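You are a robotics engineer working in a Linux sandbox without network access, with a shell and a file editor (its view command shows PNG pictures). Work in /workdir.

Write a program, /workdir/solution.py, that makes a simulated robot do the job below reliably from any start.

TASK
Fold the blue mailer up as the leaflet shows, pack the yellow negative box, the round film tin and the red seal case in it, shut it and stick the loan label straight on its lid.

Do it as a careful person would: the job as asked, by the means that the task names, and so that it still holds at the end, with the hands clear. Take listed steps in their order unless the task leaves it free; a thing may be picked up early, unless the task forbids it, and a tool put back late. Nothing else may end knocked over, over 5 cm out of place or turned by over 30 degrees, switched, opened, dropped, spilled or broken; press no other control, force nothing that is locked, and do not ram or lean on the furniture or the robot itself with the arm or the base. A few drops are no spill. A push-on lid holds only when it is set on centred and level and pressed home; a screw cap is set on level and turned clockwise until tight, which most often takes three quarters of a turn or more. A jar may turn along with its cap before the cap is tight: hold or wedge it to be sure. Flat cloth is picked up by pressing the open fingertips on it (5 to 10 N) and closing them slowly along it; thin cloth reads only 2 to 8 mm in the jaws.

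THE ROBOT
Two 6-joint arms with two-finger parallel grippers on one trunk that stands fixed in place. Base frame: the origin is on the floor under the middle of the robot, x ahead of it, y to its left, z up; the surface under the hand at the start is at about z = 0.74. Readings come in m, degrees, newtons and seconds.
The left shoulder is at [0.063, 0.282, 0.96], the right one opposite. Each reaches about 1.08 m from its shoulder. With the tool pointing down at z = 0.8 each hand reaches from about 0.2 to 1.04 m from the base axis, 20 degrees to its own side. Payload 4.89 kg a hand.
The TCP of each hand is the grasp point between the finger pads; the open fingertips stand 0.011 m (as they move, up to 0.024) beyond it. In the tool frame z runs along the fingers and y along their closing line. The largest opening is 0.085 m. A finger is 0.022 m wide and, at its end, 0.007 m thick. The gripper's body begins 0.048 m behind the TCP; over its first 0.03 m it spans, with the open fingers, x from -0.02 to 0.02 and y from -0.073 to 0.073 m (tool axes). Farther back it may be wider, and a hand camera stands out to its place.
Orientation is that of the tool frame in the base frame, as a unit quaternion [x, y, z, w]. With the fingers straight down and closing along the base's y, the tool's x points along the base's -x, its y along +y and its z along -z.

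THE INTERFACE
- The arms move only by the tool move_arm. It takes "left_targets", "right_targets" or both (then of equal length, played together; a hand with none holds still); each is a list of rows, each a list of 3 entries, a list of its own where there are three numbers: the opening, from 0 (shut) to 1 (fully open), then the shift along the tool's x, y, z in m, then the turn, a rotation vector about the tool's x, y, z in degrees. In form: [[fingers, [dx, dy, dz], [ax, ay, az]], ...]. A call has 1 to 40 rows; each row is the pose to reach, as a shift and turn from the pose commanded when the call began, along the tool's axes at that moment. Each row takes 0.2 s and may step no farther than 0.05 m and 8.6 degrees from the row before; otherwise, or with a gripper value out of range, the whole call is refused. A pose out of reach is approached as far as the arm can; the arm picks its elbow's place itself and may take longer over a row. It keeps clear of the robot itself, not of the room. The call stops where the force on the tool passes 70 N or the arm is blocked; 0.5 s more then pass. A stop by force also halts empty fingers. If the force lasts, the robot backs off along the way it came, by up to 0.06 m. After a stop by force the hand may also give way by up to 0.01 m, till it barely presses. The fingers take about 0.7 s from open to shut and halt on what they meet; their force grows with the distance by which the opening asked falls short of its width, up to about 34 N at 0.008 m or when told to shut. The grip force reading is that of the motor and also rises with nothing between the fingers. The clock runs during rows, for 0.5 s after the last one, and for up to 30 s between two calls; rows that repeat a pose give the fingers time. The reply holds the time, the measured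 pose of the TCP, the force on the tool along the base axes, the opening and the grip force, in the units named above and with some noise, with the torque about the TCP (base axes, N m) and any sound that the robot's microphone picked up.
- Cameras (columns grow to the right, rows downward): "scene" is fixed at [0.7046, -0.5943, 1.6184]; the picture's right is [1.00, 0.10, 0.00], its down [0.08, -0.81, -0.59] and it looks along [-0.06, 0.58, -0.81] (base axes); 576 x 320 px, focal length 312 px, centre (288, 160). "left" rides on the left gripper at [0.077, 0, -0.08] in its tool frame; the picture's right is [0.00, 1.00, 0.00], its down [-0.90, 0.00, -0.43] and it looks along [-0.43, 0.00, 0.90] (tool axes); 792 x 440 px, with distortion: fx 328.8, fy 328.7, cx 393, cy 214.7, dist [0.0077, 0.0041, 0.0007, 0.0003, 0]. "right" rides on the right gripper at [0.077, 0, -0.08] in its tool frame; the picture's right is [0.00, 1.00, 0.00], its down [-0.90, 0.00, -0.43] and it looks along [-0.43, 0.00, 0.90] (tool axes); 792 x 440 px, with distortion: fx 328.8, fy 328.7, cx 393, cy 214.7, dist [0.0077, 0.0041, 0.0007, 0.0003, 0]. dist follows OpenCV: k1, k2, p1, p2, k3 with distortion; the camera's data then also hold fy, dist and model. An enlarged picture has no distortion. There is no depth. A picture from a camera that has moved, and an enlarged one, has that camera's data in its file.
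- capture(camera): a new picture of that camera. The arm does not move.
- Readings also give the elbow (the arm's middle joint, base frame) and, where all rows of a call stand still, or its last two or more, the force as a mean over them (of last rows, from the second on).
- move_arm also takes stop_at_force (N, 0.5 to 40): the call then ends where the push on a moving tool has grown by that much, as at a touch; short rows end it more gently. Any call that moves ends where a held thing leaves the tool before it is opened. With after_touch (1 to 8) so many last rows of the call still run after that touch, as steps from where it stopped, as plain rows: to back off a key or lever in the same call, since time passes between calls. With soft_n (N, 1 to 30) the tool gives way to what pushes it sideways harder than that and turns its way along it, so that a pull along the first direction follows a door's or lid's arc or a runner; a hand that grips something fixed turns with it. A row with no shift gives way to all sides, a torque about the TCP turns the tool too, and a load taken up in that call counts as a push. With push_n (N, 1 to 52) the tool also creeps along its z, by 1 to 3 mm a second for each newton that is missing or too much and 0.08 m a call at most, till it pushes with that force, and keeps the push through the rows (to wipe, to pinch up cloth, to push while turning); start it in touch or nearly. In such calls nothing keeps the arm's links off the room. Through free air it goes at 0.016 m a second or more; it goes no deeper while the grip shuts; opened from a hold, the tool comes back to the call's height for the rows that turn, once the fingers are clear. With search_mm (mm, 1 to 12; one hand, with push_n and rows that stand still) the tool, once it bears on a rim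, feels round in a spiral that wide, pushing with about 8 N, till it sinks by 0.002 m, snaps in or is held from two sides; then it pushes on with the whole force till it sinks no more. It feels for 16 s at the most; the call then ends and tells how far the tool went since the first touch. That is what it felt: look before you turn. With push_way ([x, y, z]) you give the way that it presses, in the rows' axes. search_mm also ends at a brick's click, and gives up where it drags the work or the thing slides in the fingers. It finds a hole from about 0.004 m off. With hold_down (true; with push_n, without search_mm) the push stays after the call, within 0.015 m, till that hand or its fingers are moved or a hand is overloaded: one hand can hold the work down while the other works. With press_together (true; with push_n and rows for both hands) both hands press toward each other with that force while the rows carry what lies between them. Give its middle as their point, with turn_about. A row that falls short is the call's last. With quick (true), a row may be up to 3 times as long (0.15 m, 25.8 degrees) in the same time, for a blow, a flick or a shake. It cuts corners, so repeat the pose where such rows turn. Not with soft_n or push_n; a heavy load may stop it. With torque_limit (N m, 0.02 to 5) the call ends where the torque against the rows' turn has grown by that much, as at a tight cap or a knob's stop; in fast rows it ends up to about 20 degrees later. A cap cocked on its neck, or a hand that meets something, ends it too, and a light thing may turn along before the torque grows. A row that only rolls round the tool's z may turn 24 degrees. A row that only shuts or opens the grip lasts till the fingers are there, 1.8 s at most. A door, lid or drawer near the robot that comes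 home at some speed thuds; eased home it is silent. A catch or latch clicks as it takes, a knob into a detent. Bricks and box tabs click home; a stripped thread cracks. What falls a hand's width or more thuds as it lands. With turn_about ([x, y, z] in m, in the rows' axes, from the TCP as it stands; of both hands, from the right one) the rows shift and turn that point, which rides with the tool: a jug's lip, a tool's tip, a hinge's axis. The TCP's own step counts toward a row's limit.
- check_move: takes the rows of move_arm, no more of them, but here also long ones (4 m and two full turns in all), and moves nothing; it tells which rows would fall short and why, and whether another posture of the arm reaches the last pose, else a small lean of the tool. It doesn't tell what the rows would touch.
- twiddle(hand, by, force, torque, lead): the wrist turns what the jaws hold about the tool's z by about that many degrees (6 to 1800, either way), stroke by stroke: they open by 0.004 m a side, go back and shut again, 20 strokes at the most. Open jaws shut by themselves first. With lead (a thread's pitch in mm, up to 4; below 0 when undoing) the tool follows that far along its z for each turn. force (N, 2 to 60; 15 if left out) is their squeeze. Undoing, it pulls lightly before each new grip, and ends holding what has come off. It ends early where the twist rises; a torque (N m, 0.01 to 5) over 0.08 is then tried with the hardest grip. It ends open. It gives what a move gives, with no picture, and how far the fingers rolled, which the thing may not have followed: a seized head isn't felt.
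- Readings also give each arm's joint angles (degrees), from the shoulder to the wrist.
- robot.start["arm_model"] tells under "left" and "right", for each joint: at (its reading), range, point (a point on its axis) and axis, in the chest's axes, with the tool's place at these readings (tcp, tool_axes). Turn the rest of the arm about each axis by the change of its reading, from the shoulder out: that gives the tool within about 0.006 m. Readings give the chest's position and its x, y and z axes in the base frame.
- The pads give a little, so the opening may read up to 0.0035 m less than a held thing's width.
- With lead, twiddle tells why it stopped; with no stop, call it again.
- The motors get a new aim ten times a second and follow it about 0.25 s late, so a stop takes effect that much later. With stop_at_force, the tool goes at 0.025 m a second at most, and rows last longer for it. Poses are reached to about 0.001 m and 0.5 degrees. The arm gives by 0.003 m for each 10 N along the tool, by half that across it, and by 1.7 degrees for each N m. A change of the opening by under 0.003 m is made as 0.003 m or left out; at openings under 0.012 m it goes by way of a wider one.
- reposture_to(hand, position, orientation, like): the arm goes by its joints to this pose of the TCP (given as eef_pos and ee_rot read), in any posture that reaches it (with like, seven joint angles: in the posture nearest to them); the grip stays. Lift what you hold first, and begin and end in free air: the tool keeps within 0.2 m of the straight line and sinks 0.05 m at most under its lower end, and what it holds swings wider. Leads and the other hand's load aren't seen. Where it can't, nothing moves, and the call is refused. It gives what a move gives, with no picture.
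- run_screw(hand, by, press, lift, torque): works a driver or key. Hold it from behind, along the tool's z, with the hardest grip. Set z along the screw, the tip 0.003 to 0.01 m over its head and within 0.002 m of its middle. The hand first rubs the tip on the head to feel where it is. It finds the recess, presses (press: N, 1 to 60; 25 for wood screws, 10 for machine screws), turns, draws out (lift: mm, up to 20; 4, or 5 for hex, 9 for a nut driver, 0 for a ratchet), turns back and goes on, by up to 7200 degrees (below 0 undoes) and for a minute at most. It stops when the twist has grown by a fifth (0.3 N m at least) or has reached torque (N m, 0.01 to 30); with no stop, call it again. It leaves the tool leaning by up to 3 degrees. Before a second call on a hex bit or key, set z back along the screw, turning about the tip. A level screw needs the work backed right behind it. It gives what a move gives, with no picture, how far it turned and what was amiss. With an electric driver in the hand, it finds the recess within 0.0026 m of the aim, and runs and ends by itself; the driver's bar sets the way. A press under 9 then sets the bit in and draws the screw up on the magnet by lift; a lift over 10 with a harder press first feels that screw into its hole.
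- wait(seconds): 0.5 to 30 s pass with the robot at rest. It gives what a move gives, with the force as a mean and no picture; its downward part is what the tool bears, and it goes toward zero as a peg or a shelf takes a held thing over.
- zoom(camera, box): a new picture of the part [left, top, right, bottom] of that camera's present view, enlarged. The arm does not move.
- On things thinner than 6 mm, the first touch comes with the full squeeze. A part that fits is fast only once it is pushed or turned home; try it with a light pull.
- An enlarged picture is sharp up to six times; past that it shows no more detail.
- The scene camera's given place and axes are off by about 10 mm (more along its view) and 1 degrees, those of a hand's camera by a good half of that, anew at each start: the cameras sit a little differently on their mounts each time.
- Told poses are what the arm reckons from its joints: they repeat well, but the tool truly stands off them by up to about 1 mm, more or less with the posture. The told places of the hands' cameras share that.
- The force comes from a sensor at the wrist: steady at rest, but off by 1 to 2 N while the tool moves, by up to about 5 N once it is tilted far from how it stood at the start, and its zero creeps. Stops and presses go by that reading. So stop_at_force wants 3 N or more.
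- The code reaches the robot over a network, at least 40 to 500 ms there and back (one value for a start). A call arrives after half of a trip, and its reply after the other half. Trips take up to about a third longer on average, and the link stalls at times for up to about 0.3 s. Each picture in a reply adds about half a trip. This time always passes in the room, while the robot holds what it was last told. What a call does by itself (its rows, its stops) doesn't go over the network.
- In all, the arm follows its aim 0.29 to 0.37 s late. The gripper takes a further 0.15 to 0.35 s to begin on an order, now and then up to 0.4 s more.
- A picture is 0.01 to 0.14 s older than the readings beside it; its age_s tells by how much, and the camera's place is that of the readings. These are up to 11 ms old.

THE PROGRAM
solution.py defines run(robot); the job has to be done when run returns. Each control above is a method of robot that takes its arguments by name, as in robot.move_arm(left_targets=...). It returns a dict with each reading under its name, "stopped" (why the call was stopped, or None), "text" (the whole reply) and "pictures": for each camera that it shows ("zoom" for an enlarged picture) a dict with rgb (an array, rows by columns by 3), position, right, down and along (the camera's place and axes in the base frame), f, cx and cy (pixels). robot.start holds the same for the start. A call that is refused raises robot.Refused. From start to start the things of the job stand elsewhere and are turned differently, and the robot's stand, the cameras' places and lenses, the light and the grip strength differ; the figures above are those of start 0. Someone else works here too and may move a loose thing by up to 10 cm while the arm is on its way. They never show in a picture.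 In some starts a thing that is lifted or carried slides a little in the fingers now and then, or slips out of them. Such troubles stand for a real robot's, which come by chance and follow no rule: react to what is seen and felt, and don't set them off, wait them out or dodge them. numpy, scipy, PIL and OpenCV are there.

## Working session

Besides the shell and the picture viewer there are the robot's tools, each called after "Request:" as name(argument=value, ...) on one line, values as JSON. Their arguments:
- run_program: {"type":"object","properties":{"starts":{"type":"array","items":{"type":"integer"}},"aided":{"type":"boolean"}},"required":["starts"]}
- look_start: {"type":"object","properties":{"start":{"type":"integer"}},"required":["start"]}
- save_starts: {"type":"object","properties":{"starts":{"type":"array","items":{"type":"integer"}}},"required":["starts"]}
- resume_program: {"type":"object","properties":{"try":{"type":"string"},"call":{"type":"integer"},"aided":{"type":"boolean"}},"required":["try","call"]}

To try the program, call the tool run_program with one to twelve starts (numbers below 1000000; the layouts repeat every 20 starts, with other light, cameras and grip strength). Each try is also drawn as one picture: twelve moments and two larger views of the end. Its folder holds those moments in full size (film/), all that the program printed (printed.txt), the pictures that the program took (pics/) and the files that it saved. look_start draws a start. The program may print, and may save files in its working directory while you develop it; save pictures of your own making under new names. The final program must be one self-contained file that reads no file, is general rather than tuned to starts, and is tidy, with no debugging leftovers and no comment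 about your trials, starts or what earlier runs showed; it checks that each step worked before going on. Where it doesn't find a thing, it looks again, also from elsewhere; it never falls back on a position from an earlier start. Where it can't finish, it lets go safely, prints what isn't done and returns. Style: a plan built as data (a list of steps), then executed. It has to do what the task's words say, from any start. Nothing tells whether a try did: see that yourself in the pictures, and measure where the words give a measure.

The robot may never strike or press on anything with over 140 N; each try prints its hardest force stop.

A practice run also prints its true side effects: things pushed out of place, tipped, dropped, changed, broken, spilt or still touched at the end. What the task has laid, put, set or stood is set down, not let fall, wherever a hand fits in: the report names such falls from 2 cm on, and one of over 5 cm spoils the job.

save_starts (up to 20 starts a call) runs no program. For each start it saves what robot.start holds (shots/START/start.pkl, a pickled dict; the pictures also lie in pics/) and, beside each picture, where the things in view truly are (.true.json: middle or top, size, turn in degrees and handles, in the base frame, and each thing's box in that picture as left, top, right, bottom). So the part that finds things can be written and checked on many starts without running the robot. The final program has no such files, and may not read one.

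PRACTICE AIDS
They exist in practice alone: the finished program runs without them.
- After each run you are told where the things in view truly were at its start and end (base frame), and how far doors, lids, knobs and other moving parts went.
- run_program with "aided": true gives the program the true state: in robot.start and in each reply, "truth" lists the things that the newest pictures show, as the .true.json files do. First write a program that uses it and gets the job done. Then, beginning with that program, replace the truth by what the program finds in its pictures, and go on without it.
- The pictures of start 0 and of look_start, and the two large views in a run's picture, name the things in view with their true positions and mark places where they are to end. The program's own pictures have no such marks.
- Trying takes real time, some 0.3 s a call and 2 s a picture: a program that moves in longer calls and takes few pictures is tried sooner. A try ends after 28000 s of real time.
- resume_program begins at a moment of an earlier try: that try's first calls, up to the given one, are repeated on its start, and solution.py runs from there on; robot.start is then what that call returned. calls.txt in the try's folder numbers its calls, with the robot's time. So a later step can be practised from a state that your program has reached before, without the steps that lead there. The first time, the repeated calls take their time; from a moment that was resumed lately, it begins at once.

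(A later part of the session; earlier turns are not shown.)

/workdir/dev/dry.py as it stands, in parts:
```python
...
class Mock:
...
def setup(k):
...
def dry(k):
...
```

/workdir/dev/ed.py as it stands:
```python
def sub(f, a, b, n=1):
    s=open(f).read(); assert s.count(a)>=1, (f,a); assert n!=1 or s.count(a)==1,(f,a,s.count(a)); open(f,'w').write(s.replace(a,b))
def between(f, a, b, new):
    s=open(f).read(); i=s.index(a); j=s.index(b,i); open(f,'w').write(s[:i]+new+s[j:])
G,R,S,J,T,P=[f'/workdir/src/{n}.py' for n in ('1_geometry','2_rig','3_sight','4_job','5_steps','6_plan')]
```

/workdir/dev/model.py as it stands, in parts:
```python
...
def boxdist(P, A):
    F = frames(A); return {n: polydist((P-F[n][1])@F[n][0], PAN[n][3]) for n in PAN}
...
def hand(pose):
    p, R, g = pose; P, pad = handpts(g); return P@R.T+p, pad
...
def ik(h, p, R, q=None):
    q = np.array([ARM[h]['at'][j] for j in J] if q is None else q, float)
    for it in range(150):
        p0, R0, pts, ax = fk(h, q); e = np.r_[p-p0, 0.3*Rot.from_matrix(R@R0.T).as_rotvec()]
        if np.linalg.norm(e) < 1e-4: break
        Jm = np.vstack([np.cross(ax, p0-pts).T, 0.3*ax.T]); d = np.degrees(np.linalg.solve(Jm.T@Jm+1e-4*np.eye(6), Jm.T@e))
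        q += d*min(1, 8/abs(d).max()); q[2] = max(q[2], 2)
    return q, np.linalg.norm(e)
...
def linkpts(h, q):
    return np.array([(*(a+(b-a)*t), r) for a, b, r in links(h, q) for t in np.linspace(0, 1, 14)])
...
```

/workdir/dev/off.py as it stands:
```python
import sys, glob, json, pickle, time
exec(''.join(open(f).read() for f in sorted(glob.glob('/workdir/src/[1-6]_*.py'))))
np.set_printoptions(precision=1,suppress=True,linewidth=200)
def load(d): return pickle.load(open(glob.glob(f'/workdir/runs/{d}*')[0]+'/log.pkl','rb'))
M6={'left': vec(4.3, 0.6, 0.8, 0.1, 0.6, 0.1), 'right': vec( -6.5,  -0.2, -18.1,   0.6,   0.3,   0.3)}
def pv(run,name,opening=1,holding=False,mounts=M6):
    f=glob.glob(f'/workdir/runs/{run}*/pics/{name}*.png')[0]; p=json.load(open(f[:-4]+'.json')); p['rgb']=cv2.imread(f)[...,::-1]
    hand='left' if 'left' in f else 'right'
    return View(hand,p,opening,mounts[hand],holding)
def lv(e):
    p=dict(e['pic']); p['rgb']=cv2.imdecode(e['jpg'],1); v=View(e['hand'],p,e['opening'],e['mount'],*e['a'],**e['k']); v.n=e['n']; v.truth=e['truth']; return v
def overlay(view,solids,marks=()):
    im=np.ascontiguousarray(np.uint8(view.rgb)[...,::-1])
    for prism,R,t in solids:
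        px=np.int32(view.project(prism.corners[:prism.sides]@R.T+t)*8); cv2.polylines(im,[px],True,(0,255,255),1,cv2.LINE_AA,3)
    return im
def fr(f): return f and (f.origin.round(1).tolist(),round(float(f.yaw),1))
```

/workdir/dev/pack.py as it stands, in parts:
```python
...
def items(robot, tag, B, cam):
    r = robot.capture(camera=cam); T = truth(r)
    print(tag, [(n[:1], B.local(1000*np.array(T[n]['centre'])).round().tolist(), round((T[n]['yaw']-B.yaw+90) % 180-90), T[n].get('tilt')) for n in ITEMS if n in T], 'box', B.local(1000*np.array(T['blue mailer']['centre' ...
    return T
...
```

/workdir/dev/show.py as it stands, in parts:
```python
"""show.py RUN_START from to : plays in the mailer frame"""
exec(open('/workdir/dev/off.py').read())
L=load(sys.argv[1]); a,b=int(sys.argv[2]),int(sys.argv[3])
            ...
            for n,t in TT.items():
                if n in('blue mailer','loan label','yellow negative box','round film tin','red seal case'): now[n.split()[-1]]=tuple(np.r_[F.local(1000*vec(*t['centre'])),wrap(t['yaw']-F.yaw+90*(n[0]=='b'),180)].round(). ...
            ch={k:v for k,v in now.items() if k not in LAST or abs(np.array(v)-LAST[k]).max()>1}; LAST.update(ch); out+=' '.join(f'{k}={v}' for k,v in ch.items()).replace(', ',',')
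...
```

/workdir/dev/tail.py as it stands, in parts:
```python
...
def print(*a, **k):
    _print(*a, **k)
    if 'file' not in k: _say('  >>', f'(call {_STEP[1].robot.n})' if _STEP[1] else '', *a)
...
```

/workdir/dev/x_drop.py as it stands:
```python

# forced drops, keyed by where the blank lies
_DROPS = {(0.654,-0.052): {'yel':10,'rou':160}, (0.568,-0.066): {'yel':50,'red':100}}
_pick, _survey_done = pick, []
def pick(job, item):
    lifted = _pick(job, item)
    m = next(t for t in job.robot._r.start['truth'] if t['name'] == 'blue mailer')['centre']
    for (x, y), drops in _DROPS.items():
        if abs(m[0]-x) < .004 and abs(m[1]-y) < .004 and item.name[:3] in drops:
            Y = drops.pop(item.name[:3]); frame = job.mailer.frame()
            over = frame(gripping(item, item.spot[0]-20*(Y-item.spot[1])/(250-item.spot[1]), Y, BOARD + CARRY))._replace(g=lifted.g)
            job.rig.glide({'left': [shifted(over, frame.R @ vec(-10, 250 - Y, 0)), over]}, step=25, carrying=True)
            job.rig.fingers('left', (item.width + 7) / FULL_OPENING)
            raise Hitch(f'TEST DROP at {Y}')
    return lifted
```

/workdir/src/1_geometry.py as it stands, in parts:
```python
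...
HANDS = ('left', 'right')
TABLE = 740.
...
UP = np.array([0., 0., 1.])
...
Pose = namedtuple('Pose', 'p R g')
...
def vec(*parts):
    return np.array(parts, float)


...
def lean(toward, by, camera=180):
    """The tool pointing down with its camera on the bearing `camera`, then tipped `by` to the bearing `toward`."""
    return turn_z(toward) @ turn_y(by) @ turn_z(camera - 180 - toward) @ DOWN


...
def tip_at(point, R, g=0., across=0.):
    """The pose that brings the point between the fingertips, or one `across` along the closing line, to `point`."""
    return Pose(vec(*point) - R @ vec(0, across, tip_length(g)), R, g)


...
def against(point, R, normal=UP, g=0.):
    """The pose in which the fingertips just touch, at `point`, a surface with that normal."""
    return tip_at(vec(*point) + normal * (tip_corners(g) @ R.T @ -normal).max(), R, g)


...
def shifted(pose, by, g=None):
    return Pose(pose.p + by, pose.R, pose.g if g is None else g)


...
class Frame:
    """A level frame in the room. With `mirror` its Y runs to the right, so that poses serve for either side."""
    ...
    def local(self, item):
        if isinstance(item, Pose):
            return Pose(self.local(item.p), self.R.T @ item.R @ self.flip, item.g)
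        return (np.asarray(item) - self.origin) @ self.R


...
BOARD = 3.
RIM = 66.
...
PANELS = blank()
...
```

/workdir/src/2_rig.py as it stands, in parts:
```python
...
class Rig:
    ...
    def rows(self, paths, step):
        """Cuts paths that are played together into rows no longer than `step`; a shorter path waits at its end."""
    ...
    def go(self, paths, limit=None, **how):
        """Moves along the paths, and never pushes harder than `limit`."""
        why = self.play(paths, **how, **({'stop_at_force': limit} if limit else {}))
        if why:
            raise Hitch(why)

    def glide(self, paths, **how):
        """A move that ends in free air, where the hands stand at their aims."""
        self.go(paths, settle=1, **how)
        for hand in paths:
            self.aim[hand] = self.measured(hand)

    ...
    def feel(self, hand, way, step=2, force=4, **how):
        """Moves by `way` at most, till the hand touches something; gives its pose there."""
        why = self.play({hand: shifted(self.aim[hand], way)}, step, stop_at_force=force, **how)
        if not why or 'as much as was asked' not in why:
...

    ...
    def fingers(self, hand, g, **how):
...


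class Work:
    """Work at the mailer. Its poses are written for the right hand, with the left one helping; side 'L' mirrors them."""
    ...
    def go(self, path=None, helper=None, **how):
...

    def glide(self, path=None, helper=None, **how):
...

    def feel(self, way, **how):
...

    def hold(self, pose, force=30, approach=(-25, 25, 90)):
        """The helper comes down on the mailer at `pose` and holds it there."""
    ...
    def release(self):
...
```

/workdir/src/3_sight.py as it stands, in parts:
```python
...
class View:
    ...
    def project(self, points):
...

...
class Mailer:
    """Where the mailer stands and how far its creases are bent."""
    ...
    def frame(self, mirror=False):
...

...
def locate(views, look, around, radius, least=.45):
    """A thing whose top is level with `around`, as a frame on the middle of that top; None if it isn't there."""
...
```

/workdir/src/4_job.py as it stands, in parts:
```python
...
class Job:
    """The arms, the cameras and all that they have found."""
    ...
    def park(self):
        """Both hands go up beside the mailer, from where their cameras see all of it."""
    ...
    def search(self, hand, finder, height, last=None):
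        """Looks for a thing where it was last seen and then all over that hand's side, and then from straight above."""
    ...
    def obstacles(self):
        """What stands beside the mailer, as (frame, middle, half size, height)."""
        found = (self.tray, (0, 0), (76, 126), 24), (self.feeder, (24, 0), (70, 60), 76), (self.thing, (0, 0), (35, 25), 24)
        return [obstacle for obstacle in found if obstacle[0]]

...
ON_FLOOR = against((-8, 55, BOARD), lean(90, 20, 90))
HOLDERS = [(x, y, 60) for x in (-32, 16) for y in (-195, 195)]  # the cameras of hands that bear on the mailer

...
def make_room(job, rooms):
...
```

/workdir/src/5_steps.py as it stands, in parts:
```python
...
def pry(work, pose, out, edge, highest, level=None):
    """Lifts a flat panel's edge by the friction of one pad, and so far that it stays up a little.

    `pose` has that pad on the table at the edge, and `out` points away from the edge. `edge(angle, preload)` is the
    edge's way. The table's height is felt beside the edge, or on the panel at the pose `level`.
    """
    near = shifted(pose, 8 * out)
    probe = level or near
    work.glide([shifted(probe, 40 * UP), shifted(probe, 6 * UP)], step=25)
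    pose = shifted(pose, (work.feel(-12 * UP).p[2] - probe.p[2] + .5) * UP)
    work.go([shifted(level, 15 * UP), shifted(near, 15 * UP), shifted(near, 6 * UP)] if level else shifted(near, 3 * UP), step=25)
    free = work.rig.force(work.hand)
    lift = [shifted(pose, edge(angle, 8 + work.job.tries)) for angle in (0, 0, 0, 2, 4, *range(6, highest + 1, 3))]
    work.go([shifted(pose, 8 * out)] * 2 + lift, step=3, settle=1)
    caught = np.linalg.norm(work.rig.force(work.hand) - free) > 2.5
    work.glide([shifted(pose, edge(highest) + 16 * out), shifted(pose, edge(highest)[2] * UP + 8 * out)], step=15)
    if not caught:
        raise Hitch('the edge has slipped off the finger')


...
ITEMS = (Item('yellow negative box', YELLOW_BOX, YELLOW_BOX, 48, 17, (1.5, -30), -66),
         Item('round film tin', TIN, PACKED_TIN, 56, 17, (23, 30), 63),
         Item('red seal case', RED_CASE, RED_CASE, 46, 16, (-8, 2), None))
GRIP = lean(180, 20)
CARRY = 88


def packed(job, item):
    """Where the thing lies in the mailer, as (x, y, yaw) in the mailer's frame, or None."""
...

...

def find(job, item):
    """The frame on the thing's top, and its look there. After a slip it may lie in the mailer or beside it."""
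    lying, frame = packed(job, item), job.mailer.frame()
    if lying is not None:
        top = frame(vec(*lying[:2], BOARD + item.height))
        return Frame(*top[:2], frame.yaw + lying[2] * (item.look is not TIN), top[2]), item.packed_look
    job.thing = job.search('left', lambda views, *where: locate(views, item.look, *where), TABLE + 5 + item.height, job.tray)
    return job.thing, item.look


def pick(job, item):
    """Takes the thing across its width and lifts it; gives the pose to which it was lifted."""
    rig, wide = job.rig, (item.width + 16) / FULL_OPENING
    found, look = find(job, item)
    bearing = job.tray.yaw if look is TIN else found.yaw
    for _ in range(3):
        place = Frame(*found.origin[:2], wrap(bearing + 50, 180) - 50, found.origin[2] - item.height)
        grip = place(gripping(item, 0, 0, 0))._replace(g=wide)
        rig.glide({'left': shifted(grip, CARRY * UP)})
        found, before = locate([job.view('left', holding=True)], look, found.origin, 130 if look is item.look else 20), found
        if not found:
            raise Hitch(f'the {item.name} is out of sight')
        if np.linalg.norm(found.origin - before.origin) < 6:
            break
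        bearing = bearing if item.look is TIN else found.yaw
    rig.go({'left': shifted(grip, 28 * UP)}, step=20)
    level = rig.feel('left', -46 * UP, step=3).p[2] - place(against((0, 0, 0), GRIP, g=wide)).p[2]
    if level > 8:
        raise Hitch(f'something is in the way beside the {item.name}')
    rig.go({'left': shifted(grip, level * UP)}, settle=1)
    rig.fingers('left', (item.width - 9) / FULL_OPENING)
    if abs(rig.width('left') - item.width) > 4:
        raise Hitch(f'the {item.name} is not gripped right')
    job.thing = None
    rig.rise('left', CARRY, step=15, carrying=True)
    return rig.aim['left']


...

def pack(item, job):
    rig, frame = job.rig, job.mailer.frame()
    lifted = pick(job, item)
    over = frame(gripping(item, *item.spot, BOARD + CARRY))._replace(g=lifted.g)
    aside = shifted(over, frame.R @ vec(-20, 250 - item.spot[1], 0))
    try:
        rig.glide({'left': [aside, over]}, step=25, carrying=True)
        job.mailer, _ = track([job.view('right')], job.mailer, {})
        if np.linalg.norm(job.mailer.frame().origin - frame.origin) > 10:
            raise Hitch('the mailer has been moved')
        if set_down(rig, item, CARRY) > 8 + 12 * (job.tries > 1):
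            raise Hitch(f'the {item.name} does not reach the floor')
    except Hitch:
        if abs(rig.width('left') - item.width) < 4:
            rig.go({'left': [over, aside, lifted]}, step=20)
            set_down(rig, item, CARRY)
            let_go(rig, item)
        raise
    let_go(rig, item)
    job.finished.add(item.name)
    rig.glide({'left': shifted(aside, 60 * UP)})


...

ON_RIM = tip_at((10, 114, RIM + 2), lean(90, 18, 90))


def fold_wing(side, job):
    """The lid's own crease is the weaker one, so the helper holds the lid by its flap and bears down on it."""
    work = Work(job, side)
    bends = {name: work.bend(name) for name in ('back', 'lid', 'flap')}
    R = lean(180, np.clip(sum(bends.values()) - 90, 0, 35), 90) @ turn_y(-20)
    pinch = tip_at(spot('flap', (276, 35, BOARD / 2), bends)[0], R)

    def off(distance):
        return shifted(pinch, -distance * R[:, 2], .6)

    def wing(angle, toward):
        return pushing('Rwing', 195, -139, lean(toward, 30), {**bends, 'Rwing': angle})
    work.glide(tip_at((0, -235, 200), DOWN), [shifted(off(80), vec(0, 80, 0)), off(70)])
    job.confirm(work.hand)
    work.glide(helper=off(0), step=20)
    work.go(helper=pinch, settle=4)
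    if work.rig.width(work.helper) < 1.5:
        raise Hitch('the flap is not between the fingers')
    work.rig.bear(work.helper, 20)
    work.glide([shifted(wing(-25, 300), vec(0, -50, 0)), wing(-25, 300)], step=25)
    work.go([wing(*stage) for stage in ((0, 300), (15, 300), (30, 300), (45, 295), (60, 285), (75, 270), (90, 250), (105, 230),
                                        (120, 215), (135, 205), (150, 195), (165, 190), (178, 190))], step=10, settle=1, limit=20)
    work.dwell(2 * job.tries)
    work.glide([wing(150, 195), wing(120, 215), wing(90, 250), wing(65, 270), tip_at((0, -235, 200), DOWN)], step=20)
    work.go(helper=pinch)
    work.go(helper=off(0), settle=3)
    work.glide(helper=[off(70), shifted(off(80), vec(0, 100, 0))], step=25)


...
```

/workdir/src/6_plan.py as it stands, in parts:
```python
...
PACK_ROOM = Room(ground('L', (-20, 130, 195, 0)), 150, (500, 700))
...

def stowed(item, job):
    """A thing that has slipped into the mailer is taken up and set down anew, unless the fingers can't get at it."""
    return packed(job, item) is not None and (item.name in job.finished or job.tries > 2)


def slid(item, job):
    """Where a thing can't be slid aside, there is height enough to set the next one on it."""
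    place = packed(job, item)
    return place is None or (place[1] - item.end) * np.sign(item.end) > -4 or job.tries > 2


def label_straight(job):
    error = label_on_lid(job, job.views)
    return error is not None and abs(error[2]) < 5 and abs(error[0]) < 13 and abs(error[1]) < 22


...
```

```bash
cd /workdir; cat > /tmp/v.py <<'EOF'
exec(open('/workdir/dev/off.py').read())
ims=[]
for run,ns in (('055_start329',(223,224,337,338)),):
    L=load(run)
    for e in L:
        if e['kind']=='view' and e['n'] in ns:
            v=lv(e); m=Mailer(*e['state']['mailer']); c=v.project(m.frame()(vec(0,0,30))).astype(int)
            im=np.uint8(v.rgb)[max(0,c[1]-90):c[1]+90,max(0,c[0]-105):c[0]+105,::-1]
            im=cv2.resize(im,(420,360),interpolation=cv2.INTER_CUBIC); cv2.putText(im,f'{run} {e["n"]} {e["hand"]}',(5,20),0,.6,(0,255,255),2); ims.append(im)
            for t in e['truth']:
                if t['name'] in ('yellow negative box','red seal case'): print(e['n'],t['name'],m.frame().local(1000*vec(*t['centre'])),t['yaw']-m['yaw'],t['tilt'])
cv2.imwrite('/workdir/view/a.png',np.vstack([np.hstack(ims[k:k+2]) for k in range(0,len(ims),2)]))
EOF
python3 /tmp/v.py; python3 dev/show.py 055_start329 217 236 | cut -c1-160;  python3 dev/show.py 055_start332 240 256 | cut -c1-160; cat dev/model.py | head -60
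```

```text
223 yellow negative box [-4.9 49.9 11. ] 0.06745780666602186 0
223 red seal case [-130.   270.6   13. ] -29.93254219333398 0
224 yellow negative box [-4.9 49.9 11. ] 0.06745780666602186 0
224 red seal case [-130.   270.6   13. ] -29.93254219333398 0
337 yellow negative box [-5.9 59.3 11. ] 2.6215555816994183 0
337 red seal case [-16.5  81.   43. ] -6.378444418300582 90
338 yellow negative box [-5.9 59.3 11. ] 2.6215555816994183 0
338 red seal case [-16.5  81.   43. ] -6.378444418300582 90
217 t=598.5 | l aim [-48.9 411.7  10.1] g39 off [-0.3  0.   0.6] F [-0.5  1.5  2.3] w 46.0   
218 t=600.7 | l aim [-48.9 411.7  98.1] g39 off [-0.2 -0.1  0.2] F [ 0.4 -0.2 -0.5] w 46.0   
219 t=605.0 | l aim [-3.7 50.  95.9] g39 off [-0.4 -0.  -0.9] F [-0.5  0.8 -0.2] w 46.0   
220 t=607.0 | l aim [-5.1 50.1 97.8] g55 off [-0.   0.1  0. ] F [-0.7  0.6  0.4] w 54.7   
221 t=610.2 | l aim [-13.7  50.1 256.8] g55 off [-0.7  0.8 -0.5] F [-0.3 -0.2  0.6] w 54.7   
222 t=613.8 | l aim [-20.  175.9 335.2] g85 off [-0.5  0.5 -0.8] F [ 0.9 -0.2  0. ] w 84.7 | r aim [ -20.  -175.9  335.2] g85 off [-0.   0.1 -0.3] F [-0.1 -0.3 
225 t=619.3 | l aim [ -6.   50.3 100.4] g64 off [-0.2  0.5 -0.1] F [-0.4  0.7  1.1] w 64.0   
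227 t=621.1 | l aim [-6.  50.3 40.4] g64 off [ 0.1  0.4 -0.1] F [-0.3  1.2  0.4] w 64.0   
228 t=622.8 | l aim [-6.  50.3 -5.6] g64 off [ 0.2  0.7 37.5] F [-0.6  0.5  1.2] w 64.0  stopped in row 5 (left ha 
229 t=626.8 | l aim [-14.3  51.  258.5] g64 off [-0.4  0.2  0.2] F [-0.4  1.   0. ] w 64.0   
230 t=630.5 | l aim [-20.  175.9 335.2] g85 off [-0.8  0.6 -1. ] F [1.  0.  0.3] w 85.1 | r aim [ -20.  -175.9  335.2] g85 off [-0.1  0.1 -0.4] F [ 0.1 -0.1 -1.
233 t=636.0 | l aim [ -6.   50.1 100.4] g64 off [-0.2  0.2  0.1] F [-0.4  1.5  0.3] w 64.0   
235 t=638.0 | l aim [-6.  50.1 40.4] g64 off [0.3 0.1 0.5] F [-0.   0.3  0.8] w 64.0   
236 t=639.8 | l aim [-6.  50.1 -5.6] g64 off [ 0.4 -0.  37.1] F [-0.5  0.6  1. ] w 64.0  stopped in row 6 (left ha 
241 t=674.7 | l aim [-48.2 316.4 103.3] g72 off [0.4 0.6 0.3] F [ 0.5 -0.9 -0.1] w 72.4   
243 t=677.0 | l aim [-48.2 316.4  43.3] g72 off [0.5 0.1 0.2] F [ 0.4 -1.   0. ] w 72.4   
244 t=680.6 | l aim [-48.2 316.4  -2.7] g72 off [ 0.7  0.  11.8] F [ 0.7 -1.4  0.4] w 72.4  stopped in row 14 (left h 
245 t=681.9 | l aim [-48.2 316.4  15.7] g72 off [-0.4  0.5 -0.6] F [ 0.3 -1.2 -0.5] w 72.4   
246 t=684.0 | l aim [-48.2 314.3   9.9] g47 off [-0.4  0.5 -0.3] F [ 0.1 -1.2 -0.8] w 55.4   
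247 t=686.2 | l aim [-48.2 314.3  97.9] g47 off [-1.4  0.3 -0.1] F [ 0.  -0.9 -0.6] w 55.4   
248 t=691.5 | l aim [23.6 30.  95.5] g47 off [ 1.1  0.2 -0.3] F [-1.2  0.6  0.1] w 55.4   
250 t=693.9 | l aim [24.7 29.8 80.2] g47 off [0.2 0.3 0.1] F [-1.2  1.3  0.2] w 55.4   
251 t=698.8 | l aim [24.7 29.8 -2.8] g47 off [ 0.3  0.4 10.2] F [-0.9  1.   2.2] w 55.4  stopped in row 21 (left h 
252 t=700.8 | l aim [23.9 30.2 11. ] g63 off [ 0.   0.  -0.4] F [-1.4  1.5  1.2] w 63.4   
253 t=703.1 | l aim [23.9 30.2 99. ] g63 off [0.1 0.2 0. ] F [-0.5  1.1  0.1] w 63.4   
254 t=705.4 | l aim [  3.9 249.6 155.5] g47 off [ 0.3 -0.6  0.8] F [-0.7  1.1  0.6] w 47.2   
255 t=708.9 | l aim [-20.  175.9 335.2] g85 off [ 0.4 -0.2 -0.5] F [ 0.1 -0.1 -0.3] w 85.3 | r aim [ -20.  -175.9  335.2] g85 off [0.2 0.5 0.1] F [0.4 0.2 0.9] 
import math, pickle, numpy as np, cv2
from scipy.spatial.transform import Rotation as Rot
from scipy.spatial import cKDTree
DOWN = np.array([[-1., 0, 0], [0, 1, 0], [0, 0, -1]])
def Rz(d): return Rot.from_euler('z', d, degrees=True).as_matrix()
def Ry(d): return Rot.from_euler('y', d, degrees=True).as_matrix()
def Rx(d): return Rot.from_euler('x', d, degrees=True).as_matrix()
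def tiplen(g): return float(np.interp(g, [0, .25, .5, .75, 1], [23.6, 23.6, 22, 17.6, 10.6]))
def sym(p): return p+[(x, -y) for x, y in p[::-1]]
PAN = {'base': (None, None, None, sym([(-61.5, 108.3), (61.5, 108.3)])),
 'front': ('base', (-61.5, 0), (-1, 0), sym([(-124.3, 105), (-61.5, 105)])),
 'back': ('base', (61.5, 0), (1, 0), sym([(61.5, 105), (124.5, 105)])),
 'lid': ('back', (124.5, 0), (1, 0), sym([(124.5, 98), (244, 98)])),
 'flap': ('lid', (244, 0), (1, 0), sym([(244, 92), (282, 92), (295, 86), (300, 73)]))}
for n, s in (('L', 1), ('R', -1)):
    m = lambda p: [(x, s*y) for x, y in p]
    PAN[n+'fear'] = ('front', (0, s*104.7), (0, s), m([(-64, 104.7), (-64, 160), (-67, 162.7), (-107, 162.7), (-119.5, 138), (-122, 104.7)]))
    PAN[n+'bear'] = ('back', (0, s*104.7), (0, s), m([(64, 104.7), (64, 160), (67, 162.7), (107, 162.7), (119.5, 138), (122, 104.7)]))
    PAN[n+'outer'] = ('base', (0, s*108.3), (0, s), m([(-62.5, 108.3), (-62.5, 171.4), (62.5, 171.4), (62.5, 108.3)]))
    PAN[n+'top'] = (n+'outer', (0, s*171.4), (0, s), m([(-58, 171.4), (-58, 178), (58, 178), (58, 171.4)]))
    PAN[n+'inner'] = (n+'top', (0, s*178), (0, s), m([(-58, 178), (-55.5, 240), (55.5, 240), (58, 178)]))
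    PAN[n+'wing'] = ('lid', (0, s*97.3), (0, s), m([(127, 97.3), (129, 108), (140, 123), (157, 138), (178, 151), (218, 151), (237, 97.3)]))
def frames(A):
    F = {}
    for n, (par, o, d, poly) in PAN.items():
        if par is None: F[n] = (np.eye(3), np.zeros(3)); continue
        o = np.array([*o, 1.5]); R = Rot.from_rotvec(np.cross([*d, 0], [0, 0, 1])*math.radians(A.get(n, 0))).as_matrix()
        Rp, tp = F[par]; F[n] = (Rp@R, Rp@(o-R@o)+tp)
    return F
def polys(A):
    F = frames(A); return {n: np.array([(x, y, 1.5) for x, y in PAN[n][3]])@F[n][0].T+F[n][1] for n in PAN}
def polydist(P, poly):
    poly = np.array(poly, float); a = poly; b = np.roll(poly, -1, 0); e = b-a
    w = P[:, None, :2]-a; t = np.clip((w*e).sum(-1)/np.maximum((e*e).sum(-1), 1e-9), 0, 1)
    d = np.linalg.norm(w-t[..., None]*e, axis=-1).min(1)
    cr = e[:, 0]*w[..., 1]-e[:, 1]*w[..., 0]
    inside = (cr >= 0).all(1) | (cr <= 0).all(1)
    return np.hypot(np.where(inside, 0, d), P[:, 2]-1.5)-1.5
def boxdist(P, A):
    F = frames(A); return {n: polydist((P-F[n][1])@F[n][0], PAN[n][3]) for n in PAN}
def prism(poly, hx, step=3):
    pts = []
    for a, b in zip(poly, poly[1:]+poly[:1]):
        n = max(1, int(math.dist(a, b)/step))
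        for k in range(n):
            y, z = np.array(a)+(np.array(b)-a)*k/n
            pts += [(x, y, z) for x in np.linspace(-hx, hx, max(2, int(2*hx/step)+1))]
    return np.array(pts)
_H = {}
def handpts(g):
    """tool frame, mm; returns points and a flag for the pads"""
    g = round(g, 2)
    if g in _H: return _H[g]
    w = 42.5*g; L = tiplen(g); ky = np.interp(g, [0, .5, 1], [62, 67, 70]); kz = -np.interp(g, [0, .5, 1], [62, 76, 90])
    P, pad = [], []
    for s in (1, -1):
        p = prism([(s*w, L), (s*(w+4.5), L), (s*(w+10), L-6), (s*(w+10), L-37), (s*w, L-37)], 11, 2.5); P.append(p); pad += [True]*len(p)
        p = prism([(s*(w+10), L-37), (s*(w+31), L-45), (s*ky, kz), (s*36, -85), (s*8, -48), (s*(w+3), L-40)], 16, 4); P.append(p); pad += [False]*len(p)
    q = [prism([(-20, -48), (20, -48), (40, -75), (38, -100), (-38, -100), (-40, -75)], 20, 6)]
    q.append(np.array([(38*math.cos(a), 38*math.sin(a), -z) for a in np.linspace(0, 6.283, 24) for z in range(100, 316, 10)]))
```

View /workdir/view/a.png

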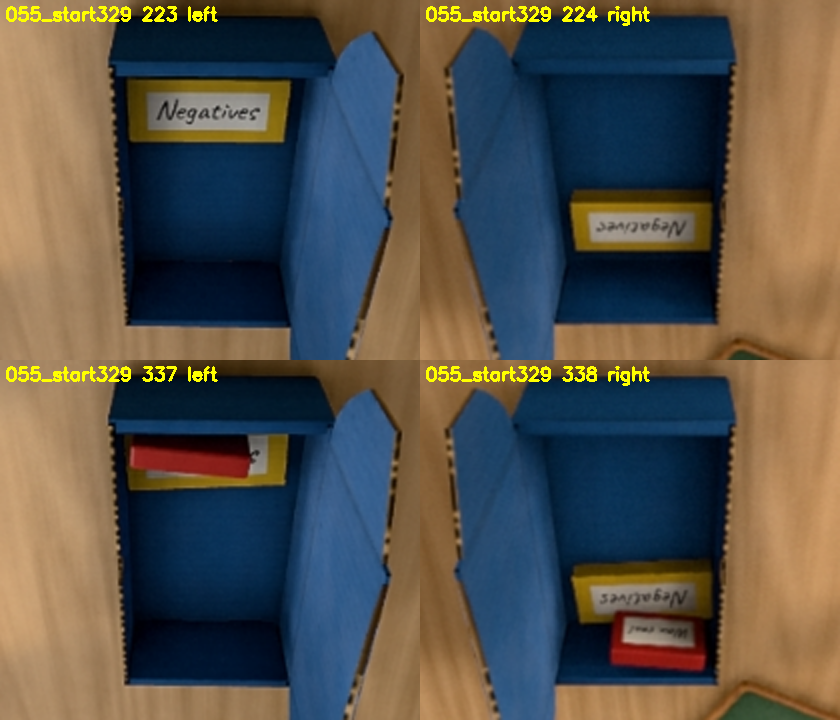

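```bash
cd /workdir; python3 - <<'EOF'
exec(open('/workdir/dev/ed.py').read())
between(T, "def find(job, item):", "def pick(", '''def find(job, item):
    """The frame on the thing's top, and its look there. After a slip it may lie in the mailer or beside it."""
    lying, frame = packed(job, item), job.mailer.frame()
    if lying is not None:
        top = frame(vec(*lying[:2], BOARD + item.height))
        return Frame(*top[:2], frame.yaw + lying[2], top[2]), item.packed_look

    def outside(views, around, radius):
        found = locate(views, item.look, around, radius)
        return found if found and (abs(frame.local(found.origin)[:2]) > (70, 115)).any() else None
    job.thing = job.search('left', outside, TABLE + 5 + item.height, job.tray)
    if job.tries:
        make_room(job, [PACK_ROOM])
    return job.thing, item.look


''')
sub(T, '''def pack(item, job):
    rig, frame = job.rig, job.mailer.frame()
    lifted = pick(job, item)
''', '''def draw_in(job, item, x, y):
    """Draws a thing that has slipped into an end of the mailer toward the middle, under the shut fingers."""
    work = Work(job, 'L' if y > 0 else 'R')
    top = against((min(x, 8), -min(abs(y), 72), BOARD + item.height), lean(180, 12, 270))
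    work.hold(ON_RIM, 25, (-30, 60, 80))
    work.glide([shifted(top, vec(-30, 0, 130)), shifted(top, 80 * UP), shifted(top, 30 * UP)], step=25)
    top = shifted(work.feel(-40 * UP), -2 * UP)
    end = shifted(top, vec(0, abs(y) - 15, 0))
    work.go([top, end], step=6, settle=1, limit=15)
    work.glide([shifted(end, 80 * UP), shifted(end, vec(-30, -100, 140))], step=25)
    work.release()


def pack(item, job):
    rig, lying = job.rig, packed(job, item)
    if lying is not None and abs(lying[1]) > HAND_ROOM:
        return draw_in(job, item, *lying[:2])
    lifted, frame = pick(job, item), job.mailer.frame()
''')
sub(T, "rig.glide({'left': [aside, over]}, step=25, carrying=True)", "rig.glide({'left': [aside, over]}, carrying=True)")
sub(T, "CARRY = 88\n", "CARRY = 88\nHAND_ROOM = 34  # how far from the mailer's middle the hand fits in\n")
between(T, "ON_RIM = tip_at(", "def fold_wing", "")
sub(J, "HOLDERS = [", "ON_RIM = tip_at((10, 114, RIM + 2), lean(90, 18, 90))\nHOLDERS = [")
sub(J, "(self.thing, (0, 0), (35, 25), 24)", "(self.thing, (0, 0), (60, 45), 24)")
between(P, "def stowed(item, job):", "def label_straight", '''def stowed(item, job):
    """A thing that has slipped into the mailer is taken up and set down anew, unless the fingers can't get at it."""
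    place = packed(job, item)
    return place is not None and (item.name in job.finished or abs(place[2]) > 20 or job.tries > 3)


def slid(item, job):
    """Where a thing can't be slid aside, there is height enough to set the next one on it."""
    place = packed(job, item)
    return place is None or job.tries > 2 or not -5 < place[1] * np.sign(item.end) < abs(item.end) - 6


''')
EOF
grep -n "PACK_ROOM" src/*.py; sed -n '/^# -.*shutting/,/^def fold_wing/p' src/5_steps.py; sed -n '/^\[2\]/,/^\[3\]/p' runs/055_start359/log.txt | cut -c1-200; python3 dev/show.py 055_start359 57 104 | cut -c1-170
```

```text
src/5_steps.py:269:        make_room(job, [PACK_ROOM])
src/6_plan.py:18:PACK_ROOM = Room(ground('L', (-20, 130, 195, 0)), 150, (500, 700))
src/6_plan.py:69:        Step(f'pack the {item.name}', partial(pack, item), partial(stowed, item), PACK_ROOM, {}),
# ---------------------------------------------------------------------------------------------------------- shutting

def fold_wing(side, job):
[2] call 56 t=143 fold the front wall up
  >> (call 68) Hitch in "fold the front wall up": the edge has slipped off the finger
  track [72, 73] fit 0.93 4.7s x=651 y=104 yaw=4
  >> (call 85) Hitch in "fold the front wall up": the edge has slipped off the finger
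  track [89, 90] fit 0.94 5.2s x=650 y=108 yaw=4
  track [111, 112] fit 0.96 3.9s x=650 y=108 yaw=5 front=94 Lfront ear=-37 Rfront ear=-36
[3] call 112 t=328 fold the right ears in
57 t=151.2 | l aim [ 2.  15.  97.9] g0 off [-0.2 -0.7  0.3] F [-0.2  0.8 -0.9] w 0.0   
59 t=154.7 | l aim [ 27.  -10.   13.9] g0 off [0.6 0.8 1.1] F [-0.8  0.6 -0.9] w 0.0   
60 t=156.7 | l aim [27.6 -9.1 -3.1] g0 off [-0.1 -0.1 10.6] F [0.1 0.7 0.4] w 0.0  stopped in row 6 (left ha 
61 t=159.2 | l aim [27.5 -9.2  7.5] g0 off [-0.2  0.1 -1.6] F [-6.9  3.6 30.5] w 0.0   
62 t=163.3 | r aim [ -40. -210.  160.] g0 off [0.5 0.5 0.5] F [-0.1  0.1  0.5] w 0.0   
63 t=166.8 | r aim [ -70. -110.  130.] g85 off [ 0.1 -0.1  0.4] F [-0.2 -0.5  0.5] w 85.1   
64 t=169.1 | r aim [-25.6 -94.   12. ] g85 off [ 0.5 -0.  -0. ] F [ 0.2 -0.3  0.3] w 85.1   
65 t=171.1 | r aim [-25.  -94.1  -0.1] g85 off [0.2 0.2 6.7] F [ 0.7 -0.2  1.8] w 85.1  stopped in row 6 (right h 
66 t=172.9 | r aim [-89.9 -68.    9. ] g85 off [-0.9  0.  -0.5] F [-0.  -0.1  0.6] w 85.1   
67 t=180.6 | r aim [-45.3 -68.   53.8] g85 off [-0.4 -0.4 -0.3] F [-0.3  0.1  0.4] w 85.1   
68 t=182.5 | r aim [-89.9 -68.   60.9] g85 off [-0.3 -0.4 -0.5] F [ 0.3 -0.2  0.6] w 85.1   
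69 t=186.2 | r aim [-91.9 -68.4 264.4] g85 off [-0.8 -0.7  0.7] F [-0.1  0.2  0. ] w 85.1   
70 t=190.8 | l aim [ 25.    2.7 254.6] g0 off [-0.4 -2.2 -0.5] F [-0.1  0.6 -1.2] w 0.0   
71 t=195.0 | l aim [-20.  175.9 335.2] g85 off [-0.6 -2.3  0.2] F [-0.1  0.4 -0.3] w 85.1 | r aim [ -20.  -175.9  335.2] g85 off [-0.7 -1.2 -0.1] F [ 0.1  0.7 -0.1] w 85.
74 t=203.8 | l aim [ 2.  15.  97.9] g0 off [ 0.7 -0.8  0.3] F [ 0.   0.5 -0.7] w 0.0   
76 t=206.4 | l aim [ 27.  -10.   13.9] g0 off [ 0.4  0.2 -0.1] F [-0.3  0.6 -0.5] w 0.0   
77 t=208.4 | l aim [27.4 -9.7 -4.3] g0 off [ 0.1 -0.  12. ] F [-0.1  0.1  1.4] w 0.0  stopped in row 6 (left ha 
78 t=210.9 | l aim [27.5 -9.8  7.8] g0 off [-0.1  0.4 -1.9] F [-6.2  1.8 31. ] w 0.0   
79 t=215.2 | r aim [ -40. -210.  160.] g0 off [-0.7  0.2 -0.1] F [-0.  -0.2  0.8] w 0.0   
80 t=218.7 | r aim [ -70. -110.  130.] g85 off [-0.   0.6 -0.6] F [ 0.2 -0.6  0.5] w 84.9   
81 t=221.0 | r aim [-25.6 -94.   12. ] g85 off [-0.6  0.6 -0. ] F [ 0.1 -0.4  0.3] w 84.9   
82 t=222.8 | r aim [-26.2 -93.4  -0.1] g85 off [ 0.9 -0.5  6.6] F [ 1.2 -0.3  1.6] w 84.9  stopped in row 5 (right h 
83 t=224.7 | r aim [-89.9 -68.    9. ] g85 off [-0.4  0.4 -0.3] F [ 0.1 -0.   0.5] w 84.9   
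84 t=232.4 | r aim [-44.9 -68.   52.8] g85 off [-0.9  0.4 -0.6] F [-0.  -0.4 -0.1] w 84.9   
85 t=234.3 | r aim [-89.9 -68.   60.8] g85 off [-0.2  0.7 -0.3] F [ 0.4 -0.4  0.1] w 84.9   
86 t=237.9 | r aim [-91.8 -67.3 264.4] g85 off [-0.1 -0.8 -0. ] F [ 0.3 -0.4  0.3] w 84.9   
87 t=242.6 | l aim [ 23.8   2.5 254.7] g0 off [ 0.7 -3.   0.4] F [-0.1  0.8 -1. ] w 0.0   
88 t=246.8 | l aim [-20.  175.9 335.2] g85 off [ 0.2 -4.2  1.6] F [-0.1  0.4 -0.7] w 85.1 | r aim [ -20.  -175.9  335.2] g85 off [ 0.1 -0.7 -0.9] F [-0.1  0.1  0.3] w 84.
91 t=256.1 | l aim [ 2.  15.  97.9] g0 off [ 1.  -0.2  0.3] F [-0.3  0.6 -1.3] w 0.0   
93 t=258.8 | l aim [ 27.  -10.   13.9] g0 off [ 0.6 -0.3 -0.2] F [-0.4  0.5 -1. ] w 0.0   
94 t=260.8 | l aim [ 27.6 -10.4  -4.3] g0 off [-0.1 -0.1 12. ] F [0.  0.1 0.2] w 0.0  stopped in row 6 (left ha 
95 t=263.2 | l aim [ 27.5 -10.5   7.7] g0 off [ 0.1  0.7 -1.8] F [-5.8  1.8 30.2] w 0.0   
96 t=267.7 | r aim [ -40. -210.  160.] g0 off [-0.7 -0.1  1.1] F [0.1 0.1 0.6] w 0.0   
97 t=271.3 | r aim [ -70. -110.  130.] g85 off [-0.1  0.6  0.6] F [-0.  -0.6  0.5] w 85.1   
98 t=273.6 | r aim [-25.6 -94.   12. ] g85 off [-0.5 -0.   0.5] F [0.1 0.2 0.7] w 85.1   
99 t=275.6 | r aim [-26.1 -94.    0.4] g85 off [ 0.6 -0.   5.7] F [ 1.  -0.4  1.9] w 85.1  stopped in row 6 (right h 
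100 t=277.4 | r aim [-89.9 -68.    9. ] g85 off [-0.6  0.2 -0.4] F [ 0.4 -0.4  0.5] w 85.1   
101 t=285.1 | r aim [-44.4 -68.   51.5] g85 off [-4.1 -0.3  3.3] F [-12.2  -3.   10.8] w 85.6   
102 t=287.0 | r aim [-89.9 -68.   60.4] g85 off [-0.3 -0.2 -0.7] F [ 0.4 -0.4  0.7] w 85.1   
103 t=291.9 | r aim [-145.3  -68.     6. ] g0 off [-0.6 -0.   0.1] F [-0.1 -0.1  0.2] w 0.0   
104 t=295.8 | r aim [-96.4 -68.   47.8] g0 off [-0.5  0.7 -0.2] F [-4.   1.6 -0.9] w 0.0   
```

```bash
cd /workdir; cat > /tmp/v.py <<'EOF'
exec(open('/workdir/dev/off.py').read())
for f in sorted(glob.glob('/workdir/runs/04[7-9]*/log.pkl')+glob.glob('/workdir/runs/0[5-9]*/log.pkl')):
    L=pickle.load(open(f,'rb')); out=f.split('/')[-2]; last=None
    for e in L:
        if e['kind']=='track': last=e
        if e['kind']=='play' and e['k'].get('step', e['a'][0] if e['a'] else 0)==3 and len(list(e['paths'].values())[0])>15:
            h=list(e['paths'])[0]; F=Frame(*e['mailer'][0]); t=e['text']
            force=np.array(json.loads(re.search(h+r'_wrist_force[^\[\d-]*(\[[^\]]*\])',t).group(1)))@F.R
            err=''
            if last and 'x' in last['true']: err=(last['got'][0]-[last['true'][k] for k in Mailer.PLACE]).round(1)
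            out+=f"\n   step {e['step']} {h[0]} F {force} box {e['mailer'][0].round()} err {err}" if e['step'] in (1,2) else f" | {np.linalg.norm(force):.0f}"
    print(out)
EOF
python3 /tmp/v.py
```

```text
048_start100
   step 1 r F [10.4 -4.1  1.9] box [536. -21.  -6.] err [-0.1  0.4  0. ]
   step 2 r F [-18.2  -1.8   5.7] box [535. -22.  -7.] err [ 0.1  1.  -0.1] | 7 | 7
048_start103
   step 1 l F [10.3  4.2  2.5] box [501.  37.  -1.] err [ 0.9 -0.4 -0.3]
   step 2 r F [-14.5  -5.1   2.1] box [500.  38.  -0.] err [ 1.  -0.4 -0.4] | 7
048_start109
   step 1 r F [12.4 -3.6  2.9] box [565. -66. -37.] err [-0.4  0.5 -0.4]
   step 2 r F [ 0.4  0.1 -0.6] box [584. -53. -22.] err [-0.5  0.3  0.1]
   step 2 r F [-17.6  -2.9   5.4] box [588. -52. -20.] err [-0.2  0.8  0.3] | 8
048_start114
   step 1 r F [10.3 -3.1  2.2] box [ 556. -104.  -22.] err [-0.2 -0.3 -0.1]
   step 2 r F [-0.7 -0.2 -0.4] box [ 572. -109.  -14.] err [0.1 0.3 0.7]
   step 2 r F [-0.8 -0.1 -0.4] box [ 574. -109.  -13.] err [-0.2  0.4  0.5]
   step 2 r F [-0.7  0.1 -0.5] box [ 576. -109.  -12.] err [-0.1 -0.3  0.7] | 5
049_start205
   step 1 r F [ 0.7  0.1 -0.3] box [ 578. -105.   -0.] err [-0.7 -1.3 -0.2]
049_start208
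   step 1 r F [11.5 -4.7  2.9] box [525.   5.  -2.] err [-0.2 -0.9 -0.2]
   step 2 r F [-10.7  -4.5   7.9] box [524.   4.  -3.] err [ 0.1 -0.  -0.3] | 7 | 6
049_start212
   step 1 l F [11.8  4.3  3.5] box [504.  -1.  11.] err [ 0.5 -0.6  0.1]
   step 2 r F [-9.6 -4.7  7.3] box [503.   0.  12.] err [-0.2  0.  -0.2] | 8 | 7
049_start217
   step 1 r F [11.  -3.3  2.5] box [ 570. -110.   -0.] err [-0.  0. -0.]
   step 2 r F [-9.6 -4.4  7.1] box [ 569. -111.   -1.] err [-0.4 -0.2  0.3] | 7 | 6
051_start303
051_start315
052_start302
052_start310
053_start301
   step 1 l F [10.4  3.1  3. ] box [643.  59.   7.] err [-0.1 -0.5 -0. ]
   step 2 r F [-9.3 -2.1  7.3] box [641.  61.   9.] err [-0.6 -0.4 -0.2]
053_start302
   step 1 r F [ 0.6 -0.3 -0.6] box [536. -99.  -3.] err [ 0.   0.6 -0.3]
   step 1 r F [12.2 -4.1  2.7] box [531. -98.  -4.] err [0.2 0.8 0.3]
   step 2 r F [-10.6  -4.4   8.6] box [ 530. -100.   -5.] err [-0.6  1.1  0.5] | 6 | 8
053_start315
   step 1 r F [11.2 -3.8  2.2] box [567. -50. -12.] err [ 1.2 -1.7  0.1]
   step 2 r F [-10.7  -2.6   8.5] box [566. -50. -13.] err [ 0.2 -1.7  0.4] | 6 | 5
053_start316
054_start316
   step 1 r F [12.4 -3.8  2.7] box [ 658. -131.    4.] err [ 0.5  0.2 -0.2]
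   step 2 r F [-11.   -2.7  10.1] box [ 658. -133.    3.] err [ 0.9  0.5 -0.3] | 7 | 7
054_start321
   step 1 l F [11.   3.   3.5] box [644.  59.   7.] err [-0.1 -1.4 -0.9]
   step 2 r F [-10.8  -2.6   8. ] box [643.  60.   8.] err [-0.2 -2.  -0.5] | 6 | 6
054_start323
   step 1 l F [-0.1 -0.5 -0.6] box [503.  43.   3.] err [-0.2  0.8  0.2]
   step 1 l F [12.5  3.2  4.1] box [512.  45.   7.] err [-0.2  0.6  0.1]
   step 2 r F [-11.5  -5.4   9.7] box [511.  45.   8.] err [-0.1  0.1  0.2] | 6 | 7
054_start339
   step 1 l F [13.   4.4  3.9] box [652. 106.   3.] err [-0.3  2.   0.8]
   step 2 r F [-11.2  -4.    8.9] box [650. 107.   4.] err [-1.2  0.8  0.8] | 7 | 6
055_start326
   step 1 r F [12.2 -4.5  3.6] box [588. -50.  -1.] err [1.3 0.7 0.4]
   step 2 r F [-11.2  -3.6   9.5] box [588. -51.  -2.] err [1.1 0.9 0.7] | 7 | 7
055_start329
   step 1 r F [12.7 -4.3  3.9] box [571. -40.  -7.] err [0.7 1.6 0.6]
   step 2 r F [-10.6  -5.2   7.1] box [570. -42.  -9.] err [0.4 1.1 0.1] | 6 | 6
055_start332
   step 1 l F [13.3  3.5  3.8] box [504.  -1.  11.] err [ 0.7  0.1 -0. ]
   step 2 r F [-11.1  -5.   10.5] box [502.  -1.  12.] err [ 0.4  0.3 -0.2] | 7 | 7
055_start359
   step 1 l F [12.8  4.1  3.9] box [652. 100.   3.] err [ 0.8 -1.2 -0.3]
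   step 2 r F [-0.3  0.1  0.4] box [651. 101.   4.] err [ 1.4 -1.3 -0.4]
   step 2 r F [-0.  -0.4 -0.1] box [651. 104.   4.] err [ 1.1 -0.7 -0. ]
   step 2 r F [-12.2  -3.   10.8] box [650. 108.   4.] err [ 1.6 -1.3  0. ] | 6 | 4
```

```bash
cd /workdir; cat > /tmp/v.py <<'EOF'
exec(open('/workdir/dev/off.py').read())
for f in sorted(glob.glob('/workdir/runs/049*/log.pkl')+glob.glob('/workdir/runs/0[5-9]*/log.pkl')):
    L=[e for e in pickle.load(open(f,'rb')) if e['kind']=='play']; out=f.split('/')[-2]
    for i,e in enumerate(L):
        if e['k'].get('step', e['a'][0] if e['a'] else 0)==3 and len(list(e['paths'].values())[0])>15 and e['step'] in(1,2):
            h=list(e['paths'])[0]; F=Frame(*e['mailer'][0])
            fo=lambda e:np.array(json.loads(re.search(h+r'_wrist_force[^\[\d-]*(\[[^\]]*\])',e['text']).group(1)))@F.R
            P=Pose(*e['paths'][h][2]); z=min((P.p+P.R@vec(0,s*42.5,10.6))[2] for s in(-1,1))-TABLE
            M=Pose(*L[i-2]['measured'][h]); zm=min((M.p+M.R@vec(0,s*42.5,10.6))[2] for s in(-1,1))-TABLE
            print(out,e['step'],h[0],'OK  ' if np.linalg.norm(fo(e))>3 else 'SLIP',f'z {z:.1f} felt {zm:.1f} F {fo(L[i-2])[2]-fo(L[i-3])[2]:.1f} off before {(Pose(*L[i-1]["measured"][h]).p-Pose(*L[i-1]["paths"][h][-1]).p)@F.R}')
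EOF
python3 /tmp/v.py
```

```text
049_start205 1 r SLIP z 0.9 felt 0.4 F 1.3 off before [-1.  -0.4 -0.3]
049_start208 1 r OK   z 0.7 felt 0.1 F -0.2 off before [-0.1  0.1 -0. ]
049_start208 2 r OK   z 0.7 felt 3.3 F 0.4 off before [ 0.2  0.2 -0.8]
049_start212 1 l OK   z 1.4 felt 0.9 F -0.2 off before [ 0.4 -0.1 -0.9]
049_start212 2 r OK   z 1.8 felt 4.3 F 1.5 off before [ 0.   0.  -0.5]
049_start217 1 r OK   z 0.6 felt 0.2 F 0.5 off before [-0.1  0.1 -0.6]
049_start217 2 r OK   z 0.6 felt 3.1 F 1.7 off before [-0.6  0.  -0. ]
053_start301 1 l OK   z 0.5 felt 0.2 F 1.5 off before [-0.1 -0.5 -0.3]
053_start301 2 r OK   z 0.9 felt 3.3 F 0.3 off before [-0.6  0.9 -0.4]
053_start302 1 r SLIP z 0.2 felt -0.3 F 1.9 off before [-0.9  0.  -0.5]
053_start302 1 r OK   z 0.4 felt -0.1 F 0.3 off before [-0.7  0.1 -0.3]
053_start302 2 r OK   z 0.7 felt 3.1 F 0.5 off before [ 1.2 -0.4 -0.1]
053_start315 1 r OK   z 0.8 felt 0.5 F 1.3 off before [-0.2 -0.3 -0.4]
053_start315 2 r OK   z 0.8 felt 3.3 F 1.3 off before [-0.4 -0.2 -0.4]
054_start316 1 r OK   z 0.3 felt 0.0 F 1.2 off before [-1.1 -0.3 -0.4]
054_start316 2 r OK   z 0.9 felt 3.5 F 0.6 off before [-0.2  0.7 -1.3]
054_start321 1 l OK   z 1.4 felt 1.2 F 2.0 off before [-0.  -0.4 -0.7]
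054_start321 2 r OK   z 1.0 felt 3.5 F 0.4 off before [ 1.1  0.2 -1.2]
054_start323 1 l SLIP z 1.1 felt 0.6 F 1.2 off before [-0.2  0.2 -1.1]
054_start323 1 l OK   z 1.1 felt 0.6 F 1.1 off before [-0.4  0.3 -0.9]
054_start323 2 r OK   z 1.0 felt 3.6 F 1.6 off before [ 0.   0.5 -1.1]
054_start339 1 l OK   z 0.4 felt 0.1 F 1.5 off before [ 0.6 -0.2 -0.8]
054_start339 2 r OK   z 0.7 felt 3.1 F 0.4 off before [-0.2 -0.5 -0.5]
055_start326 1 r OK   z 1.1 felt 0.6 F 1.8 off before [-0.8  0.7 -0.7]
055_start326 2 r OK   z 0.8 felt 3.4 F -0.2 off before [ 0.6 -0.3 -1. ]
055_start329 1 r OK   z 1.0 felt 0.7 F -0.3 off before [-0.8  0.1 -0.9]
055_start329 2 r OK   z 1.0 felt 3.6 F 1.4 off before [ 0.   0.1 -0.8]
055_start332 1 l OK   z 0.9 felt 0.4 F -0.1 off before [-0.   0.7 -0.6]
055_start332 2 r OK   z 1.4 felt 3.7 F 1.0 off before [-0.2 -0.   0.4]
055_start359 1 l OK   z 0.7 felt 0.4 F 1.3 off before [-0.2  0.6 -0.4]
055_start359 2 r SLIP z 1.2 felt 3.5 F 1.5 off before [-0.9  0.  -0.5]
055_start359 2 r SLIP z 1.1 felt 3.5 F 1.3 off before [-0.4  0.4 -0.3]
055_start359 2 r OK   z 0.7 felt 3.3 F 1.2 off before [-0.6  0.2 -0.4]
```

```bash
cd /workdir; python3 - <<'EOF'
exec(open('/workdir/dev/ed.py').read())
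sub(T, "probe.p[2] + .5) * UP)", "probe.p[2] + .5 - .25 * work.job.tries) * UP)")
sub('dev/x_drop.py', "{(0.654,-0.052): {'yel':10,'rou':160}, (0.568,-0.066): {'yel':50,'red':100}}", "{(0.524,0.107): {'yel':58,'rou':142}, (0.623,0.006): {'rou':66,'red':42}}")
EOF
cat > /tmp/v.py <<'EOF'
import sys
src=open('/workdir/dev/dry.py').read()
A_,B_=src.split("if __name__=='__main__':")
exec(A_)
A={'front':89,'back':90,'lid':2,'flap':26,'Lfear':90,'Rfear':90,'Lbear':90,'Rbear':90,**{s+k:90 for s in 'LR' for k in('outer','top','inner')}}
for it,x,y in ((ITEMS[0],0,58),(ITEMS[0],-5,77),(ITEMS[1],23,66),(ITEMS[2],-10,42),(ITEMS[2],-10,-50)):
    setup(6); robot=Mock(6); job=JOB[0]=Job(robot); job.mailer=Mailer((600,0,0),{**{n:0. for n in PANELS if n!='floor'},'front':89,'back':90,'Louter':90,'Router':90,'flap':26})
    job.park(); n=len(robot.rows); draw_in(job,it,x,y); job.park(); h='left' if y>0 else 'right'; worst={}; q={k:None for k in HANDS}; gap=1e9
    for _,P,m,w in robot.rows[n:]:
        pts,pad=M.hand(P[h]); d=M.boxdist(pts-vec(600,0,740),A)
        for k,v in d.items():
            if v.min()<8: worst[k]=min(worst.get(k,99),round(v.min()))
        C={};Lk={}
        for k in HANDS:
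            q[k],e=M.ik(k,P[k][0]/1000,P[k][1],q[k]); pts,pad=M.hand(P[k]); Lk[k]=M.linkpts(k,q[k])*1000; C[k]=np.vstack([np.c_[pts[::4],0*pts[::4,0]],Lk[k]])
            if e>1e-3: print('reach',w,k)
        a,b=C['left'],C['right']; hb=b[:,3]==0
        gap=min(gap,(cKDTree(b[hb,:3]).query(a[:,:3])[0]-a[:,3]).min(),(np.linalg.norm(a[:,None,:3]-Lk['right'][None,:,:3],axis=-1)-a[:,None,3]-Lk['right'][None,:,3]).min())
    print(it.name,x,y,worst,round(gap),round(robot.clock))
EOF
python3 /tmp/v.py
```

```text
yellow negative box 0 58 {'flap': 0} 57 28
yellow negative box -5 77 {'flap': 4} 53 29
round film tin 23 66 {'flap': -1, 'lid': 5} 57 28
red seal case -10 42 {} 59 27
red seal case -10 -50 {} 57 27
```

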